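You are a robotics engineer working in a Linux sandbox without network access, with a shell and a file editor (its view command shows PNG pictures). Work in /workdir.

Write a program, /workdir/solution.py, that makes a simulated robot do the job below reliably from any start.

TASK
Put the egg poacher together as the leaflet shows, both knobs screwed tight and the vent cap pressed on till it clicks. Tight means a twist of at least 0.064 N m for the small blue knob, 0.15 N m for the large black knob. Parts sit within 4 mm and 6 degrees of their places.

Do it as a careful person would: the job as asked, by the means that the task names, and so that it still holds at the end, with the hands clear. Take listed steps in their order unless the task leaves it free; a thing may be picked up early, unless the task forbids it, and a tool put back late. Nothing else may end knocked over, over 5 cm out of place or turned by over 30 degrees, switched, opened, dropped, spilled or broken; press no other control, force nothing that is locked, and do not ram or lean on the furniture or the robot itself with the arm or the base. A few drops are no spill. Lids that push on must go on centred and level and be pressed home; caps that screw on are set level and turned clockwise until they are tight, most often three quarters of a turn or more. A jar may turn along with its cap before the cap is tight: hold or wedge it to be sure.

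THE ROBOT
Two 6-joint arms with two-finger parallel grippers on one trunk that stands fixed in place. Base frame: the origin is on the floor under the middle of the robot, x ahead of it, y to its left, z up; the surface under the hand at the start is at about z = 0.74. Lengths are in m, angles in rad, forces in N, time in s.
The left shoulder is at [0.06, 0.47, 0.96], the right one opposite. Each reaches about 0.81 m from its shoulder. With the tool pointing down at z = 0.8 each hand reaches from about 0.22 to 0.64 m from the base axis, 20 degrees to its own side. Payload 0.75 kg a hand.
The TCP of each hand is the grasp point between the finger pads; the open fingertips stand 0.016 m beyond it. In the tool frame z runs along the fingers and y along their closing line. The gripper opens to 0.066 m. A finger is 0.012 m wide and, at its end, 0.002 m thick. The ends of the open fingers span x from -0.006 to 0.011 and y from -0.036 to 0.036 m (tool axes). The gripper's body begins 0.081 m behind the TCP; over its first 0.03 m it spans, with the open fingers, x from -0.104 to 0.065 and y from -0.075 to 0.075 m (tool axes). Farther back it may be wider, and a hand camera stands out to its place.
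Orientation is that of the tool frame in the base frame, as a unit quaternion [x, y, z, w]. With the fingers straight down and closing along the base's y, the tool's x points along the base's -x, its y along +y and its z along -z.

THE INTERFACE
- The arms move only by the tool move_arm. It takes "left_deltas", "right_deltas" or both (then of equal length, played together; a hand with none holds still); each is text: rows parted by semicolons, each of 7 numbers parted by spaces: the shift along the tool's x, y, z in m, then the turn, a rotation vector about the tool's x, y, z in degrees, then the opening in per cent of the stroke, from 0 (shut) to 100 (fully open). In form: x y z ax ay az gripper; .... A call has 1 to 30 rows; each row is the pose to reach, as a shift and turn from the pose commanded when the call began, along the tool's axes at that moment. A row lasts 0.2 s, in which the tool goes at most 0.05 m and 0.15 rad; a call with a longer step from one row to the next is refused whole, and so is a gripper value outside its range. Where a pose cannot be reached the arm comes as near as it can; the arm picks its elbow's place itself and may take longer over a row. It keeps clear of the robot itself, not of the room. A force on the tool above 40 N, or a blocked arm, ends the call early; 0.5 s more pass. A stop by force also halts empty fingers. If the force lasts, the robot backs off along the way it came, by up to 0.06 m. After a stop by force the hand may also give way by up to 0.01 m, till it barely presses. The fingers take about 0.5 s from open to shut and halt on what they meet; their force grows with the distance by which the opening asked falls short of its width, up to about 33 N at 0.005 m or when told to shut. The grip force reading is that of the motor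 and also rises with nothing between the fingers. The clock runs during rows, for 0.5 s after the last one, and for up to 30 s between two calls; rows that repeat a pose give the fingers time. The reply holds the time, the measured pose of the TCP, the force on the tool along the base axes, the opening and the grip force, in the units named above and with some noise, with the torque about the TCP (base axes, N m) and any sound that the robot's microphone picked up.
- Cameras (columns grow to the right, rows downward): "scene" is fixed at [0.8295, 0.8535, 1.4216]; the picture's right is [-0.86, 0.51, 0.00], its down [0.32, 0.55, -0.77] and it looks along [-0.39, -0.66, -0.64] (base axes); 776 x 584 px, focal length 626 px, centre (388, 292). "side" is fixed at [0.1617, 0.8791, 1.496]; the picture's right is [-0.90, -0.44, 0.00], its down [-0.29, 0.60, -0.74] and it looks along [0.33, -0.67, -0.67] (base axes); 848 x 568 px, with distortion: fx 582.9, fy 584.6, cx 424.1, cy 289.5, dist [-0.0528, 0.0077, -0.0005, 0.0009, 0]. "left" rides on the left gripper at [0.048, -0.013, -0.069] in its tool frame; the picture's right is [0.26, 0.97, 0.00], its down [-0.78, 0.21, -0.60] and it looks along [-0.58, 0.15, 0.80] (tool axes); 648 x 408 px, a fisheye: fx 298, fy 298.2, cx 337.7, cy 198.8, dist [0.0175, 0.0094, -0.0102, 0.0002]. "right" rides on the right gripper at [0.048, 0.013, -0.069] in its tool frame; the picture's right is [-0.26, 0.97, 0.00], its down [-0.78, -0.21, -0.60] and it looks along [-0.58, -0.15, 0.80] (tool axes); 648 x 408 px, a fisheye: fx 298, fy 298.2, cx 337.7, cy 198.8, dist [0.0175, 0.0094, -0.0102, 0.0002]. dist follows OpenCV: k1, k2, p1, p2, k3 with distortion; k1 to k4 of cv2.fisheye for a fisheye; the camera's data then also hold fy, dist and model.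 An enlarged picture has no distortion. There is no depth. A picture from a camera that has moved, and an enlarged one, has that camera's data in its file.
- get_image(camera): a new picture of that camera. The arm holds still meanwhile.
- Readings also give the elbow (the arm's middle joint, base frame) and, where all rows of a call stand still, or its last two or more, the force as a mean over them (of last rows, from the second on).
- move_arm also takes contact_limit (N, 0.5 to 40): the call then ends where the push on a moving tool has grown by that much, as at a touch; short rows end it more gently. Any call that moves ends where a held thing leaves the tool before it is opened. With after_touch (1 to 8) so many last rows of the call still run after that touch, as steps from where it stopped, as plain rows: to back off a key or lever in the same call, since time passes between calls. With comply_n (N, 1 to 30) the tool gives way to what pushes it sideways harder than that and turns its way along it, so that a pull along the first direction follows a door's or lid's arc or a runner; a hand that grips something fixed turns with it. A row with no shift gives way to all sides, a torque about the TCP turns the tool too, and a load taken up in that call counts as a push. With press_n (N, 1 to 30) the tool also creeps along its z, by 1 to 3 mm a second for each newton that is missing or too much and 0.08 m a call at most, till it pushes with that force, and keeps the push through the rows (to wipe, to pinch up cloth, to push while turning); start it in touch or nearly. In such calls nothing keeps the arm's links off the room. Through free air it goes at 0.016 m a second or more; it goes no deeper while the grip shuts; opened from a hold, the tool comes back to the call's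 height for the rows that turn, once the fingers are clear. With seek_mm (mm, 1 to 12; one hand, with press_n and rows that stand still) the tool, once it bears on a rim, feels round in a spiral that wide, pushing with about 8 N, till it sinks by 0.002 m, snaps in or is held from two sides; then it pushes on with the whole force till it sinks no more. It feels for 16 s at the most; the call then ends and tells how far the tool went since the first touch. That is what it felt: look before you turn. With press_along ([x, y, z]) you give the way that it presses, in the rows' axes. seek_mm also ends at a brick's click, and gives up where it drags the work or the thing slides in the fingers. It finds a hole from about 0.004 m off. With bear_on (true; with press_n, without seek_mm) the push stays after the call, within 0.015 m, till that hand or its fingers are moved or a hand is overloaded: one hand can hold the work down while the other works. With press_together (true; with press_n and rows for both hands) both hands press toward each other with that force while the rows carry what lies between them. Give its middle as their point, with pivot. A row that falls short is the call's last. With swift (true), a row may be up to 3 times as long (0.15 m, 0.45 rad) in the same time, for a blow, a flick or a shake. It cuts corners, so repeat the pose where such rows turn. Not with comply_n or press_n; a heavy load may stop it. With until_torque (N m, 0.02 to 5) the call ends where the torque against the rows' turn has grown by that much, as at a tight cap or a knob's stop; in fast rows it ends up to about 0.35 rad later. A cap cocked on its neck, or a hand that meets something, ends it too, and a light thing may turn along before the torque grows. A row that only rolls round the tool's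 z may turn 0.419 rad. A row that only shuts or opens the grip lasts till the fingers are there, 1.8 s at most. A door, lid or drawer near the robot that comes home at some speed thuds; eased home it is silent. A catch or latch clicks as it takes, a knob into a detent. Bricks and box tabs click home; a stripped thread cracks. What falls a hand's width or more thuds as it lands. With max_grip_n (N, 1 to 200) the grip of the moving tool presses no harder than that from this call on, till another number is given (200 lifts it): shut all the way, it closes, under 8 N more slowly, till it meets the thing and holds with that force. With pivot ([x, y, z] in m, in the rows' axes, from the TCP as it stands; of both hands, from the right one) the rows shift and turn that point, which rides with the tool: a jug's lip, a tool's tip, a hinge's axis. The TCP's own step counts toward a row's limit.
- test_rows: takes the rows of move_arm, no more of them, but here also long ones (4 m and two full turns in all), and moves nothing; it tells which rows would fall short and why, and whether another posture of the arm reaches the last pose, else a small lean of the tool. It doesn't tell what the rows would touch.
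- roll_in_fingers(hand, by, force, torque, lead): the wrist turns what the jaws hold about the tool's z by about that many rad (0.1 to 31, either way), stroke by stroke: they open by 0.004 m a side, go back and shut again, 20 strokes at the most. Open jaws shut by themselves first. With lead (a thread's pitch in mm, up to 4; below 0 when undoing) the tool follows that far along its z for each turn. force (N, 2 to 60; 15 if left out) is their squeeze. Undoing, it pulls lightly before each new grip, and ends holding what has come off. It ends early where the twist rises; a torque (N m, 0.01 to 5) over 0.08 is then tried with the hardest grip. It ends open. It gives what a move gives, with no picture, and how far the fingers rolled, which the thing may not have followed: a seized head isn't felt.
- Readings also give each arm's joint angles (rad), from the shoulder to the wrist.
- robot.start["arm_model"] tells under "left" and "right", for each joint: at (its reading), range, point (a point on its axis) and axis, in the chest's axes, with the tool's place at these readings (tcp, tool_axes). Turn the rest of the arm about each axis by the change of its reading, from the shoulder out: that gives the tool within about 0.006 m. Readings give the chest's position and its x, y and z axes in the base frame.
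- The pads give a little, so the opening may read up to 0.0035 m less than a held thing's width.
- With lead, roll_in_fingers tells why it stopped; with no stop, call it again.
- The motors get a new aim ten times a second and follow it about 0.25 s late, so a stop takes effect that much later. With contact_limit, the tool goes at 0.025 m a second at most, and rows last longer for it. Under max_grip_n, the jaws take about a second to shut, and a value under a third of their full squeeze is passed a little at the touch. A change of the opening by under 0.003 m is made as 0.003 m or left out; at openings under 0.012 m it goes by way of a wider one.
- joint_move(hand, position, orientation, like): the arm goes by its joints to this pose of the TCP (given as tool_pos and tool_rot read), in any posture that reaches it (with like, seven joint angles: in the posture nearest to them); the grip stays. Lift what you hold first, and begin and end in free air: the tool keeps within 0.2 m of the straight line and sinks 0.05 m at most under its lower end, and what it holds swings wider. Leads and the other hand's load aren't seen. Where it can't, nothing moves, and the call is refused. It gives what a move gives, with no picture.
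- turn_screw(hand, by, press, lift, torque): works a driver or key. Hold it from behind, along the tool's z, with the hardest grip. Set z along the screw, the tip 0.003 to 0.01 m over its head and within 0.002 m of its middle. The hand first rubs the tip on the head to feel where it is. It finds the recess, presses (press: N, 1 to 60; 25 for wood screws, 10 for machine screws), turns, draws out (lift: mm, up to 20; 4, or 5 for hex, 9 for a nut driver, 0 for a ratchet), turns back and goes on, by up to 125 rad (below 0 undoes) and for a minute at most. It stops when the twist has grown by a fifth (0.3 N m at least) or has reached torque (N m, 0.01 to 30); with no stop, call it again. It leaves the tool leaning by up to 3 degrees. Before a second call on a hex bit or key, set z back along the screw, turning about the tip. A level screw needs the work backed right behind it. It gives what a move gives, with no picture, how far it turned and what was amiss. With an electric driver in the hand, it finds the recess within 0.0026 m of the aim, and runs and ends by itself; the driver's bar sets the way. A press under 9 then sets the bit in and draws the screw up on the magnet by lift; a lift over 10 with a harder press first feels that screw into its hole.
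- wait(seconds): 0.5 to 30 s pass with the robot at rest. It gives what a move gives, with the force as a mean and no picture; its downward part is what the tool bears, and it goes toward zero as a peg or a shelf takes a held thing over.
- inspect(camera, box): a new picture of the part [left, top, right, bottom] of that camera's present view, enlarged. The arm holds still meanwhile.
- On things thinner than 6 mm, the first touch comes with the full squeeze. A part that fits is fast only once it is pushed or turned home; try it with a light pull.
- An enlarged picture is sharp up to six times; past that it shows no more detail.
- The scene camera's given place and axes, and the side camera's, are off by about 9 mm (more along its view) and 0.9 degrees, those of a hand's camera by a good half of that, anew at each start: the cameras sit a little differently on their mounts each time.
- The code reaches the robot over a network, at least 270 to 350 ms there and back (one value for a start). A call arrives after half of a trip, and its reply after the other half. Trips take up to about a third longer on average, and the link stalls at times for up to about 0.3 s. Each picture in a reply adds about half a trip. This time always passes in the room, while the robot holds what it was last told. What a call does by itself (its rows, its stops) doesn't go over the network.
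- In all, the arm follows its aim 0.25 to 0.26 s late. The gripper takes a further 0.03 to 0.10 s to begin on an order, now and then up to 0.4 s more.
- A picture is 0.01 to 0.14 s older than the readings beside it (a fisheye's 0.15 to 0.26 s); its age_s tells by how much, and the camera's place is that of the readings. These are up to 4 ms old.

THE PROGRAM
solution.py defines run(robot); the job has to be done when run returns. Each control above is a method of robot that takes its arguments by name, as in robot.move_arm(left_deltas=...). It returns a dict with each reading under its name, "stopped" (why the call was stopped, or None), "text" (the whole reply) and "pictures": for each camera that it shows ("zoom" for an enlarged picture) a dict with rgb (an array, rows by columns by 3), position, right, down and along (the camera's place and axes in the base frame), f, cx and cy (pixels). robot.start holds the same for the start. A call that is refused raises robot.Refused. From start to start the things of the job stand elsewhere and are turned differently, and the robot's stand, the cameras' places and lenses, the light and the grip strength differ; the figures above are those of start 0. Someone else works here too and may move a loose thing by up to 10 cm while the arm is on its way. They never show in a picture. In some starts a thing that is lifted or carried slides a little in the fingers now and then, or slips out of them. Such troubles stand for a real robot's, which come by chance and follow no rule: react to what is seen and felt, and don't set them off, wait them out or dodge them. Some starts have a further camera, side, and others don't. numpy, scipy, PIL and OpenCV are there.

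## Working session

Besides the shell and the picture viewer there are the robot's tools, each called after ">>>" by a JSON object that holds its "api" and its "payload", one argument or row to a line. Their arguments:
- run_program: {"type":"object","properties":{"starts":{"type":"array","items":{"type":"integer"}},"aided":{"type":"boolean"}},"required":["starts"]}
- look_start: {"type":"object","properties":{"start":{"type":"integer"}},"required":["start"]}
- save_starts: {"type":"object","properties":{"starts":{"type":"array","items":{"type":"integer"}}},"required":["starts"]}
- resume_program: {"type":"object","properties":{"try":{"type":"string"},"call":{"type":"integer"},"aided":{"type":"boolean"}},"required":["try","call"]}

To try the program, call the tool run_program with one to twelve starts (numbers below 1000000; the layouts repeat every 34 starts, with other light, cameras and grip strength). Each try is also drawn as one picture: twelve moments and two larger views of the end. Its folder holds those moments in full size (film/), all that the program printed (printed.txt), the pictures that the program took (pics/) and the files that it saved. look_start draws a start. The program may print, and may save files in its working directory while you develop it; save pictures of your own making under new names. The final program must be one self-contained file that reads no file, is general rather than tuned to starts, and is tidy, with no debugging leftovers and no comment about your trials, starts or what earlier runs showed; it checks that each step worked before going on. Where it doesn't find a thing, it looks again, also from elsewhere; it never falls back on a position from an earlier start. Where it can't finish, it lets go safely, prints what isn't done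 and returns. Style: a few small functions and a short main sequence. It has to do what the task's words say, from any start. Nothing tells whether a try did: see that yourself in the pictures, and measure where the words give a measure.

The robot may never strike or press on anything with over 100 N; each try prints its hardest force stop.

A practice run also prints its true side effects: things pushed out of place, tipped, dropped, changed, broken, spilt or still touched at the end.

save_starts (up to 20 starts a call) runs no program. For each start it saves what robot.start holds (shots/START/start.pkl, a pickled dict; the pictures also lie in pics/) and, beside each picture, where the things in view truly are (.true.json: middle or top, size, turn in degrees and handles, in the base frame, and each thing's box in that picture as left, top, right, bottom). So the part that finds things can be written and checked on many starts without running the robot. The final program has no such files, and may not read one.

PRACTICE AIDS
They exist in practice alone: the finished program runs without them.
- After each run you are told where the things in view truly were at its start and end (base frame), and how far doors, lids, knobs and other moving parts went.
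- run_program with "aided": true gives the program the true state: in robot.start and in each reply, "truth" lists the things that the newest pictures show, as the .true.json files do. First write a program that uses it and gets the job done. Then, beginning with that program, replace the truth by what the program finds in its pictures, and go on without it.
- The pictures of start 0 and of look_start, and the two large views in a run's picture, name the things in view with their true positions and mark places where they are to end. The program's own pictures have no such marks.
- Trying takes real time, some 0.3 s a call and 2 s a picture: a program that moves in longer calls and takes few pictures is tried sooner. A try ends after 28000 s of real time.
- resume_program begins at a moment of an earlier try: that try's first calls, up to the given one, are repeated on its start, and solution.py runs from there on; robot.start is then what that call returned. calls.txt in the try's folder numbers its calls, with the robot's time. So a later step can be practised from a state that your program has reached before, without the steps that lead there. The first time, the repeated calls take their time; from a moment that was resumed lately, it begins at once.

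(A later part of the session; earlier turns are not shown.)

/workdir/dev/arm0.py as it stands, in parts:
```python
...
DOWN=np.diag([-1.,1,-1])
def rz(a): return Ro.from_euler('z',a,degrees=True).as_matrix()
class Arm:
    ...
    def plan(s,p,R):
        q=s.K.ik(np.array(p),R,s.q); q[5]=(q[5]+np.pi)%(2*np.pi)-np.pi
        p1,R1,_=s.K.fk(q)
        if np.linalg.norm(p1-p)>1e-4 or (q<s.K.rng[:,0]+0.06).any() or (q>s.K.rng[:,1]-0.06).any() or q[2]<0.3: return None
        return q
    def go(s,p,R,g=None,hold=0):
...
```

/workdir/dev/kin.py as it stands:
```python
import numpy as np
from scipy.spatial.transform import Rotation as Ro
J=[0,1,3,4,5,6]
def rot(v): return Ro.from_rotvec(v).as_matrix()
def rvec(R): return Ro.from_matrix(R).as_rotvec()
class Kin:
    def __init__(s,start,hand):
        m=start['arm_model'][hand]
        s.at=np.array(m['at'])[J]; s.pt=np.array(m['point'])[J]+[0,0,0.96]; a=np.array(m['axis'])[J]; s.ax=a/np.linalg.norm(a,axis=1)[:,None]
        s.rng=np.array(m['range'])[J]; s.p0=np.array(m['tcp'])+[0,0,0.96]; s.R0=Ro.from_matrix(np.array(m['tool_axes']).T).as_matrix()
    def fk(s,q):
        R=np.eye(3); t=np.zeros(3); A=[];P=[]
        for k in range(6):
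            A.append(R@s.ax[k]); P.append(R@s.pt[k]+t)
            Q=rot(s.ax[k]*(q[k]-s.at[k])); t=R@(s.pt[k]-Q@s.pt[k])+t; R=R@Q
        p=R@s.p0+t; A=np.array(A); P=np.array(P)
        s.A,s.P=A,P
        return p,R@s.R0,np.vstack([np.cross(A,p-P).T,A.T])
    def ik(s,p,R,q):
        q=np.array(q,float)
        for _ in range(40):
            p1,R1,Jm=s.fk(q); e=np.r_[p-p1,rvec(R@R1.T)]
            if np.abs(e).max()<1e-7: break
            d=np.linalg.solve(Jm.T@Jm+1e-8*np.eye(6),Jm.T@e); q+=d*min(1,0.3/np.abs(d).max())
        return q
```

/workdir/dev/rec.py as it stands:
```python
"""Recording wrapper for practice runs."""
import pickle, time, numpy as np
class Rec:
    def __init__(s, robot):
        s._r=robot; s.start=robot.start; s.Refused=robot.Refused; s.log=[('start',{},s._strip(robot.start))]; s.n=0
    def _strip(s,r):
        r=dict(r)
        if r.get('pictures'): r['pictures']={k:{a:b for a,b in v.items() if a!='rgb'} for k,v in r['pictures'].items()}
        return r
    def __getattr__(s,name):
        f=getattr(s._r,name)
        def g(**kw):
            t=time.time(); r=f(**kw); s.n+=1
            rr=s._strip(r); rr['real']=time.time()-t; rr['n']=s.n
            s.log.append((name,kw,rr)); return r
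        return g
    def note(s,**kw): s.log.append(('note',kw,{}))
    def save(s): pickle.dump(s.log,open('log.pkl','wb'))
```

View /tmp/a.png

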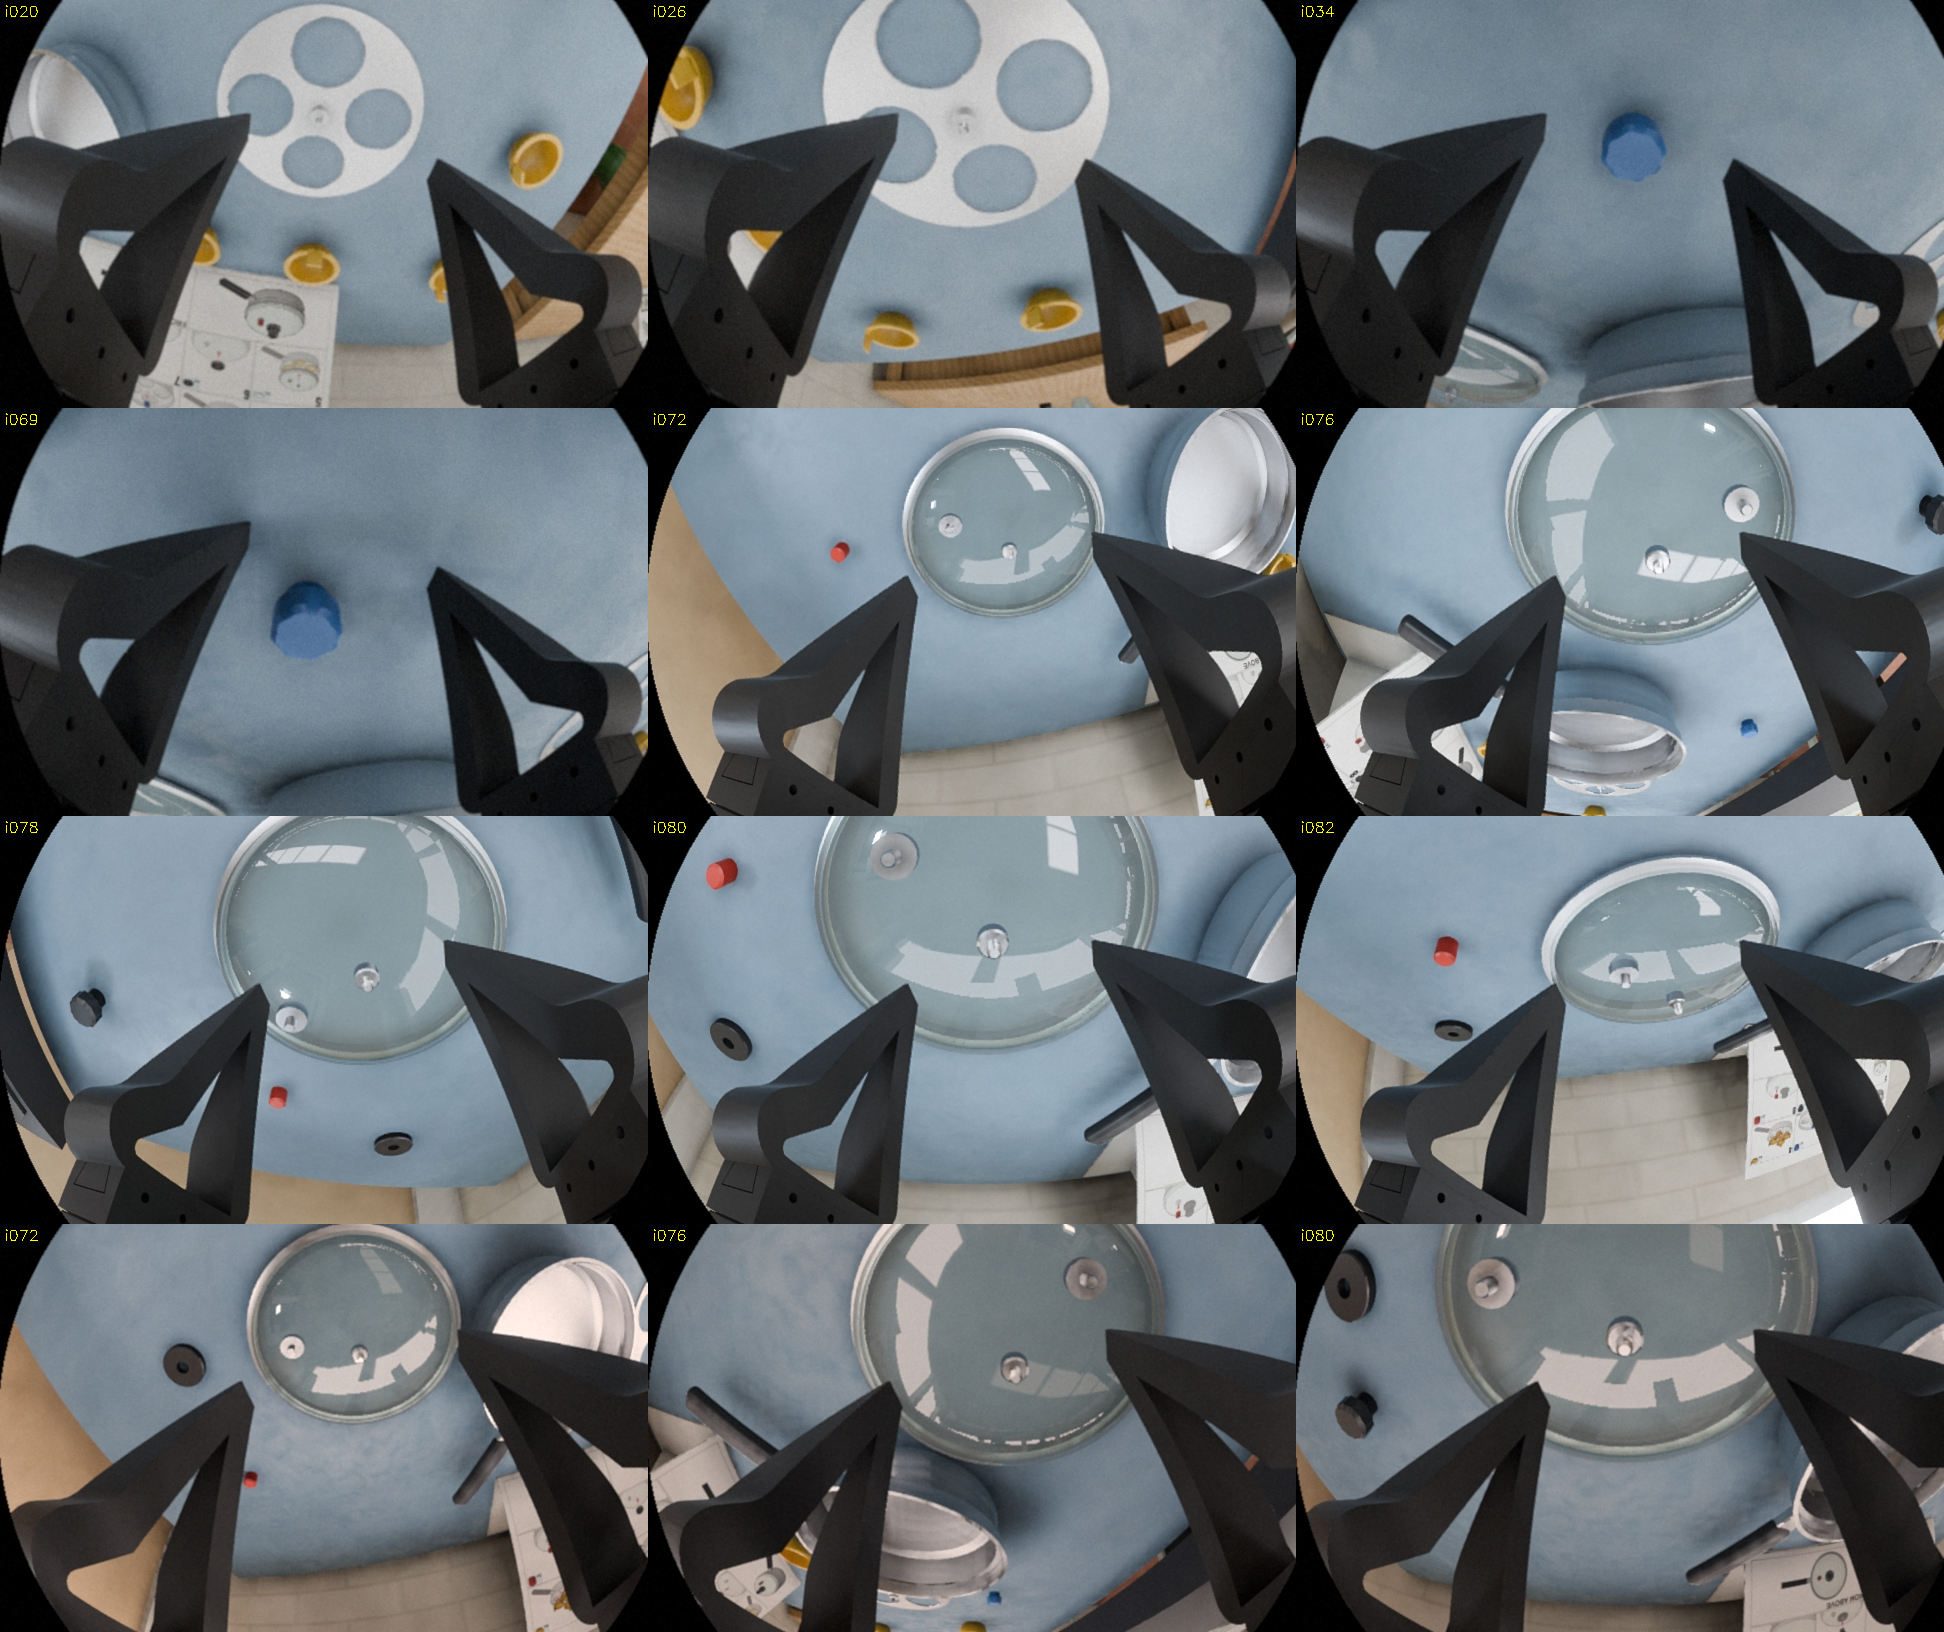

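```bash
cd /workdir; cat > solution.py <<'E'
import sys; sys.path.insert(0,'/workdir/dev')
from rec import Rec
from arm0 import *
np.set_printoptions(precision=1,suppress=True,linewidth=200)
def run(robot):
    robot=Rec(robot); a=Arm(robot,'left'); R=rz(-60)@DOWN; W=np.array([.32,0.02,0])
    def show(tag,r):
        q=np.array(r['left_joint angles'])[J]
        print(tag,r['n'],'t%.1f'%r['time_s'],'p',(np.array(r['left_tool_pos'])-W-[0,0,.756])*1000,'q',(q-q0)*1000,'lead',(a.q-q)*1000,'F',r['left_force'],r.get('left_mean force'),r['left_ft_torque'],r['stopped'] or '')
    b=Arm(robot,'right'); b.go(np.array([.3,-.45,1.0]),DOWN)
    a.go(W+[0,0,.86],R,g=30); q0=a.plan(W+[0,0,.756],R)
    show('go',a.go(W+[0,0,.81],R))
    for k in range(2): show('wait',robot.wait(seconds=.5))
    u=np.array([.5,-.866,0]); v=np.array([.866,.5,0]); p=W+[0,0,.81]
    for k,d in enumerate([u*3,u*3,-u*3,-u*3,u*3,u*3,-u*3,-u*3,v*3,v*3,-v*3,-v*3]):
        p=p+d/1000+[0,0,-.002]; show('step',a.go(p,R))
        if k%2: show('wait',robot.wait(seconds=.5))
    for k in range(4): show('same',a.go(p,R))
    for k in range(20):
        p=p+[0,0,-.004]; r=a.go(p,R,hold=2); show('down',r)
        if r['left_force'][2]>22: break
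    show('wait',robot.wait(seconds=3))
    for k in range(4):
        p=p+[0,0,.005]; show('up',a.go(p,R,hold=2))
    a.go(W+[0,0,.80],R); show('again',a.go(W+[0,0,.765],R))
    still='0 0 0 0 0 0 30'
    for f in (5,10,20,30):
        r=robot.move_arm(left_deltas=';'.join([still]*10),press_n=f); show('press%d'%f,r); print(r['text'].split('chest')[0].split('right_elbow')[1])
        show('wait',robot.wait(seconds=.5))
    r=robot.move_arm(left_deltas='0 0 -0.03 0 0 0 30'); show('lift',r)
    r=robot.move_arm(left_deltas='0 0 0.02 0 0 0 30;0 0 0.04 0 0 0 30;0 0 0.06 0 0 0 30',contact_limit=5); show('touch',r)
    show('wait',robot.wait(seconds=.5))
    r=robot.move_arm(left_deltas='0 0 -0.03 0 0 0 30'); show('lift',r)
    robot.save()
E
```

```text
(no output)
```

>>> {"api": "run_program", "payload": {
  "starts": [0,1]
}}

```text
start 0: the program crashed; ended at 6 s after 3 calls; force stops 0; side effects: none; picture: runs/007_start0/film.png
truly, at the start (base frame, m): poacher pan middle [0.562, -0.054, 0.771], turned -44.0 degrees; cup carrier middle [0.522, 0.284, 0.751], turned -72.0 degrees; yellow poaching cup middle [0.301, 0.448, 0.764], turned -86.0 degrees; yellow poaching cup middle [0.438, 0.561, 0.764], turned -35.0 degrees; yellow poaching cup middle [0.598, 0.499, 0.764], turned 111.0 degrees; yellow poaching cup middle [0.662, 0.208, 0.764], turned 161.0 degrees; glass poacher lid middle [0.524, -0.227, 0.771], turned -130.0 degrees; black heat collar middle [0.298, -0.385, 0.744], turned -69.0 degrees; small blue knob middle [0.301, 0.312, 0.75], turned -117.0 degrees; large black knob middle [0.569, -0.46, 0.754], turned -161.0 degrees; red vent cap middle [0.736, -0.286, 0.748], turned 10.0 degrees
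truly, at the end (base frame, m): poacher pan middle [0.562, -0.054, 0.771], turned -44.0 degrees; cup carrier middle [0.522, 0.284, 0.751], turned -72.0 degrees; yellow poaching cup middle [0.301, 0.448, 0.764], turned -86.0 degrees; yellow poaching cup middle [0.438, 0.561, 0.764], turned -35.0 degrees; yellow poaching cup middle [0.598, 0.499, 0.764], turned 111.0 degrees; yellow poaching cup middle [0.662, 0.208, 0.764], turned 161.0 degrees; glass poacher lid middle [0.524, -0.227, 0.771], turned -130.0 degrees; black heat collar middle [0.298, -0.385, 0.744], turned -69.0 degrees; small blue knob middle [0.301, 0.312, 0.75], turned -117.0 degrees; large black knob middle [0.569, -0.46, 0.754], turned -161.0 degrees; red vent cap middle [0.736, -0.286, 0.748], turned 10.0 degrees
Traceback (most recent call last):
  File "solution.py", line 12, in run
    show('go',a.go(W+[0,0,.81],R))
    ~~~~^^^^^^^^^^^^^^^^^^^^^^^^^^
  File "solution.py", line 9, in show
    print(tag,r['n'],'t%.1f'%r['time_s'],'p',(np.array(r['left_tool_pos'])-W-[0,0,.756])*1000,'q',(q-q0)*1000,'lead',(a.q-q)*1000,'F',r['left_force'],r.get('left_mean force'),r['left_ft_torque'],r['stopped'] or '')
              ~^^^^^
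KeyError: 'n'

start 1: the program crashed; ended at 7 s after 3 calls; force stops 0; side effects: none; picture: runs/007_start1/film.png
truly, at the start (base frame, m): poacher pan middle [0.563, 0.017, 0.771], turned -29.0 degrees; cup carrier middle [0.515, 0.325, 0.751], turned -70.0 degrees; yellow poaching cup middle [0.342, 0.52, 0.764], turned 135.0 degrees; yellow poaching cup middle [0.477, 0.523, 0.764], turned -89.0 degrees; yellow poaching cup middle [0.711, 0.501, 0.764], turned 69.0 degrees; yellow poaching cup middle [0.667, 0.248, 0.764], turned 171.0 degrees; glass poacher lid middle [0.528, -0.149, 0.771], turned -116.0 degrees; black heat collar middle [0.644, -0.373, 0.744], turned 91.0 degrees; small blue knob middle [0.265, 0.126, 0.75], turned 83.0 degrees; large black knob middle [0.423, -0.411, 0.754], turned 35.0 degrees; red vent cap middle [0.581, -0.392, 0.748], turned -122.0 degrees
truly, at the end (base frame, m): poacher pan middle [0.563, 0.017, 0.771], turned -29.0 degrees; cup carrier middle [0.515, 0.325, 0.751], turned -70.0 degrees; yellow poaching cup middle [0.342, 0.52, 0.764], turned 135.0 degrees; yellow poaching cup middle [0.477, 0.523, 0.764], turned -89.0 degrees; yellow poaching cup middle [0.711, 0.501, 0.764], turned 69.0 degrees; yellow poaching cup middle [0.667, 0.248, 0.764], turned 171.0 degrees; glass poacher lid middle [0.528, -0.149, 0.771], turned -116.0 degrees; black heat collar middle [0.644, -0.373, 0.744], turned 91.0 degrees; small blue knob middle [0.265, 0.126, 0.75], turned 83.0 degrees; large black knob middle [0.423, -0.411, 0.754], turned 35.0 degrees; red vent cap middle [0.581, -0.392, 0.748], turned -122.0 degrees
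Traceback (most recent call last):
  File "solution.py", line 12, in run
    show('go',a.go(W+[0,0,.81],R))
    ~~~~^^^^^^^^^^^^^^^^^^^^^^^^^^
  File "solution.py", line 9, in show
    print(tag,r['n'],'t%.1f'%r['time_s'],'p',(np.array(r['left_tool_pos'])-W-[0,0,.756])*1000,'q',(q-q0)*1000,'lead',(a.q-q)*1000,'F',r['left_force'],r.get('left_mean force'),r['left_ft_torque'],r['stopped'] or '')
              ~^^^^^
KeyError: 'n'
```

```bash
cd /workdir; sed -i "s/r\['n'\],/robot.n,/" solution.py
```

```text
(no output)
```

>>> {"api": "run_program", "payload": {
  "starts": [0,1],
  "aided": true
}}

```text
start 0: the program ran to its end; ended at 86 s after 58 calls; force stops 1, the hardest at 40 N; side effects: none; picture: runs/008_start0/film.png
truly, at the start (base frame, m): poacher pan middle [0.562, -0.054, 0.771], turned -44.0 degrees; cup carrier middle [0.522, 0.284, 0.751], turned -72.0 degrees; yellow poaching cup middle [0.301, 0.448, 0.764], turned -86.0 degrees; yellow poaching cup middle [0.438, 0.561, 0.764], turned -35.0 degrees; yellow poaching cup middle [0.598, 0.499, 0.764], turned 111.0 degrees; yellow poaching cup middle [0.662, 0.208, 0.764], turned 161.0 degrees; glass poacher lid middle [0.524, -0.227, 0.771], turned -130.0 degrees; black heat collar middle [0.298, -0.385, 0.744], turned -69.0 degrees; small blue knob middle [0.301, 0.312, 0.75], turned -117.0 degrees; large black knob middle [0.569, -0.46, 0.754], turned -161.0 degrees; red vent cap middle [0.736, -0.286, 0.748], turned 10.0 degrees
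truly, at the end (base frame, m): poacher pan middle [0.562, -0.054, 0.771], turned -44.0 degrees; cup carrier middle [0.522, 0.284, 0.751], turned -72.0 degrees; yellow poaching cup middle [0.301, 0.448, 0.764], turned -86.0 degrees; yellow poaching cup middle [0.438, 0.561, 0.764], turned -35.0 degrees; yellow poaching cup middle [0.598, 0.499, 0.764], turned 111.0 degrees; yellow poaching cup middle [0.662, 0.208, 0.764], turned 161.0 degrees; glass poacher lid middle [0.524, -0.227, 0.771], turned -130.0 degrees; black heat collar middle [0.298, -0.385, 0.744], turned -69.0 degrees; small blue knob middle [0.301, 0.312, 0.75], turned -117.0 degrees; large black knob middle [0.569, -0.46, 0.754], turned -161.0 degrees; red vent cap middle [0.736, -0.286, 0.748], turned 10.0 degrees
the tool's z of: [2.967, -2.967]

wait 48 t68.0 p [2.6 0.  1. ] q [-1.8 -3.4  3.1 -7.  -7.1  1.3] lead [  1.8 -13.9  -3.1   7.   24.4  -1.3] F [-0.7, 1.8, 11.2] [-0.39, 2.02, 10.91] [0.14, 0.24, -0.03] 
press10 49 t70.9 p [2.6 0.  1. ] q [-1.8 -4.4  3.1 -7.  -9.1  1.3] lead [  1.8 -12.9  -3.1   7.   26.4  -1.3] F [-0.5, 4.2, 13.8] [-0.79, 3.01, 12.68] [0.17, 0.26, -0.07] 
: [0.008, -0.473, 1.2611]
left joints allow a turn about the tool's z of: [2.967, -2.967]

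wait 50 t72.3 p [2.6 0.  1. ] q [-1.8 -4.4  3.1 -7.  -9.1  1.3] lead [  1.8 -12.9  -3.1   7.   26.4  -1.3] F [-1.0, 3.0, 13.1] [-1.3, 3.66, 13.22] [0.23, 0.26, -0.05] 
press20 51 t75.1 p [ 2.7 -0.2  0.9] q [ -1.8  -4.4   4.1  -7.  -11.1  -1.7] lead [  1.8 -12.9  -4.1   7.   28.4   1.7] F [-5.4, 11.4, 21.8] [-4.96, 10.21, 21.53] [0.16, 0.37, -0.13] 
: [0.008, -0.473, 1.2611]
left joints allow a turn about the tool's z of: [2.967, -2.967]

wait 52 t76.5 p [ 2.7 -0.2  0.9] q [ -1.8  -4.4   4.1  -7.  -11.1  -1.7] lead [  1.8 -12.9  -4.1   7.   28.4   1.7] F [-5.4, 10.0, 20.7] [-5.01, 10.54, 21.17] [0.21, 0.42, -0.12] 
press30 53 t78.5 p [ 2.6 -0.2  1. ] q [-1.8 -4.4  4.1 -9.  -9.1 -7.7] lead [  1.8 -12.9  -4.1   9.   26.4   7.7] F [-2.3, 2.1, 6.1] [-7.65, 15.04, 27.03] [-0.12, 0.13, -0.04] stopped in row 6 (left hand): the force on the tool passed its limit at 40 N (the readings are from after the stop); the commanded pose is now the measured one
: [0.008, -0.473, 1.2611]
left joints allow a turn about the tool's z of: [2.967, -2.967]

wait 54 t79.9 p [ 2.6 -0.2  1.1] q [-1.8 -4.4  4.1 -9.  -9.1 -7.7] lead [  1.8 -12.9  -4.1   9.   26.4   7.7] F [-0.9, 0.9, 1.8] [-0.54, 0.58, 3.28] [0.03, 0.11, 0.01] 
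lift 55 t80.9 p [ 0.2  4.2 18.1] q [ -1.8 -36.4   3.1 -10.   47.9  -5.7] lead [  1.8  19.1  -3.1  10.  -30.6   5.7] F [0.1, 0.4, -4.7] None [-0.16, -0.07, 0.01] 
touch 56 t82.9 p [ 2.9 -0.6 17.1] q [ -1.8 -34.4   3.1 -10.   19.9  -5.7] lead [ 1.8 17.1 -3.1 10.  -2.6  5.7] F [-0.5, 1.2, -0.6] None [-0.17, -0.13, -0.02] stopped in row 2 (left hand): the force on the tool changed by as much as was asked; the commanded pose now lies on the row's line, as far along as the tool got
wait 57 t84.3 p [ 2.9 -0.6 17.2] q [ -1.8 -34.4   3.1 -10.   19.9  -5.7] lead [ 1.8 17.1 -3.1 10.  -2.6  5.7] F [-0.1, 0.3, -1.5] [-0.59, 0.56, -0.92] [-0.14, -0.13, 0.01] 
lift 58 t85.4 p [ 0.9  2.9 33.1] q [ -1.8 -58.4  -9.9 -10.   82.9  -5.7] lead [  1.8  41.1   9.9  10.  -65.6   5.7] F [0.3, 0.4, -2.4] None [-0.18, -0.16, -0.02]

start 1: the program ran to its end; ended at 88 s after 58 calls; force stops 1, the hardest at 47 N; side effects: none; picture: runs/008_start1/film.png
truly, at the start (base frame, m): poacher pan middle [0.563, 0.017, 0.771], turned -29.0 degrees; cup carrier middle [0.515, 0.325, 0.751], turned -70.0 degrees; yellow poaching cup middle [0.342, 0.52, 0.764], turned 135.0 degrees; yellow poaching cup middle [0.477, 0.523, 0.764], turned -89.0 degrees; yellow poaching cup middle [0.711, 0.501, 0.764], turned 69.0 degrees; yellow poaching cup middle [0.667, 0.248, 0.764], turned 171.0 degrees; glass poacher lid middle [0.528, -0.149, 0.771], turned -116.0 degrees; black heat collar middle [0.644, -0.373, 0.744], turned 91.0 degrees; small blue knob middle [0.265, 0.126, 0.75], turned 83.0 degrees; large black knob middle [0.423, -0.411, 0.754], turned 35.0 degrees; red vent cap middle [0.581, -0.392, 0.748], turned -122.0 degrees
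truly, at the end (base frame, m): poacher pan middle [0.563, 0.017, 0.771], turned -29.0 degrees; cup carrier middle [0.515, 0.325, 0.751], turned -70.0 degrees; yellow poaching cup middle [0.342, 0.52, 0.764], turned 135.0 degrees; yellow poaching cup middle [0.477, 0.523, 0.764], turned -89.0 degrees; yellow poaching cup middle [0.711, 0.501, 0.764], turned 69.0 degrees; yellow poaching cup middle [0.667, 0.248, 0.764], turned 171.0 degrees; glass poacher lid middle [0.528, -0.149, 0.771], turned -116.0 degrees; black heat collar middle [0.644, -0.373, 0.744], turned 91.0 degrees; small blue knob middle [0.265, 0.126, 0.75], turned 83.0 degrees; large black knob middle [0.423, -0.411, 0.754], turned 35.0 degrees; red vent cap middle [0.581, -0.392, 0.748], turned -122.0 degrees
.5 p [ 3.6 -0.4 -0.5] q [ -1.9   5.8 -11.3 -10.1   3.2  10. ] lead [  1.9 -23.1  11.3  10.1  14.1 -10. ] F [-2.0, 0.9, 9.5] [-1.2, 1.38, 9.78] [0.11, -0.02, 0.08] 
press10 49 t72.4 p [ 3.7 -0.4 -0.5] q [ -1.9   5.8 -11.3 -10.1   1.2  10. ] lead [  1.9 -23.1  11.3  10.1  16.1 -10. ] F [-1.9, 2.5, 12.0] [-2.26, 3.09, 12.74] [0.21, -0.05, 0.1] 
: [0.0079, -0.4743, 1.2609]
left joints allow a turn about the tool's z of: [2.967, -2.967]

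wait 50 t73.7 p [ 3.7 -0.4 -0.5] q [ -1.9   5.8 -11.3 -10.1   1.2  10. ] lead [  1.9 -23.1  11.3  10.1  16.1 -10. ] F [-1.8, 3.5, 12.1] [-2.15, 3.14, 12.17] [0.17, -0.08, 0.03] 
press20 51 t76.6 p [ 3.8 -0.5 -0.6] q [ -1.9   5.8 -11.3 -10.1   1.2  10. ] lead [  1.9 -23.1  11.3  10.1  16.1 -10. ] F [-6.3, 9.4, 19.7] [-6.37, 10.07, 21.2] [0.29, -0.1, 0.08] 
: [0.0071, -0.474, 1.2611]
left joints allow a turn about the tool's z of: [2.967, -2.967]

wait 52 t78.0 p [ 3.8 -0.5 -0.5] q [ -1.9   5.8 -11.3 -10.1   1.2  10. ] lead [  1.9 -23.1  11.3  10.1  16.1 -10. ] F [-6.4, 9.2, 19.6] [-6.19, 9.3, 20.15] [0.36, -0.06, 0.07] 
press30 53 t79.7 p [ 3.6 -0.4 -0.4] q [ -2.9   5.8 -10.3 -10.1   1.2  11. ] lead [  2.9 -23.1  10.3  10.1  16.1 -11. ] F [-1.4, 3.6, 2.3] [-8.36, 13.27, 25.63] [-0.01, -0.15, 0.01] stopped in row 5 (left hand): the force on the tool passed its limit at 47 N (the readings are from after the stop); the commanded pose is now the measured one
: [0.0071, -0.474, 1.2611]
left joints allow a turn about the tool's z of: [2.967, -2.967]

wait 54 t81.2 p [ 3.5 -0.6 -0.3] q [ -2.9   5.8 -11.3  -9.1   1.2  11. ] lead [  2.9 -23.1  11.3   9.1  16.1 -11. ] F [-1.5, 2.1, -1.1] [-1.36, 2.41, 0.35] [0.03, -0.06, 0.0] 
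lift 55 t82.3 p [ 2.1  2.5 16.2] q [ -2.9 -25.2 -11.3  -9.1  50.2  10. ] lead [  2.9   7.9  11.3   9.1 -32.9 -10. ] F [4.2, -5.8, -3.1] None [-0.14, -0.08, -0.01] 
touch 56 t85.2 p [ 5.  -2.8 -0.5] q [ -2.9   5.8 -10.3  -9.1 -12.8  10. ] lead [  2.9 -23.1  10.3   9.1  30.1 -10. ] F [-0.8, 0.7, 0.7] None [-0.16, -0.06, -0.02] stopped in row 3 (left hand): the force on the tool changed by as much as was asked; the commanded pose now lies on the row's line, as far along as the tool got
wait 57 t86.5 p [ 4.9 -2.2 -0.3] q [ -2.9   5.8 -10.3 -10.1 -10.8  11. ] lead [  2.9 -23.1  10.3  10.1  28.1 -11. ] F [3.7, -7.4, 0.5] [2.46, -3.89, 0.68] [0.03, 0.05, -0.02] 
lift 58 t87.6 p [ 1.5  2.8 15.1] q [ -1.9 -25.2  -8.3 -10.1  48.2  11. ] lead [  1.9   7.9   8.3  10.1 -30.9 -11. ] F [1.2, -1.7, -3.7] None [-0.15, -0.07, 0.02]
```

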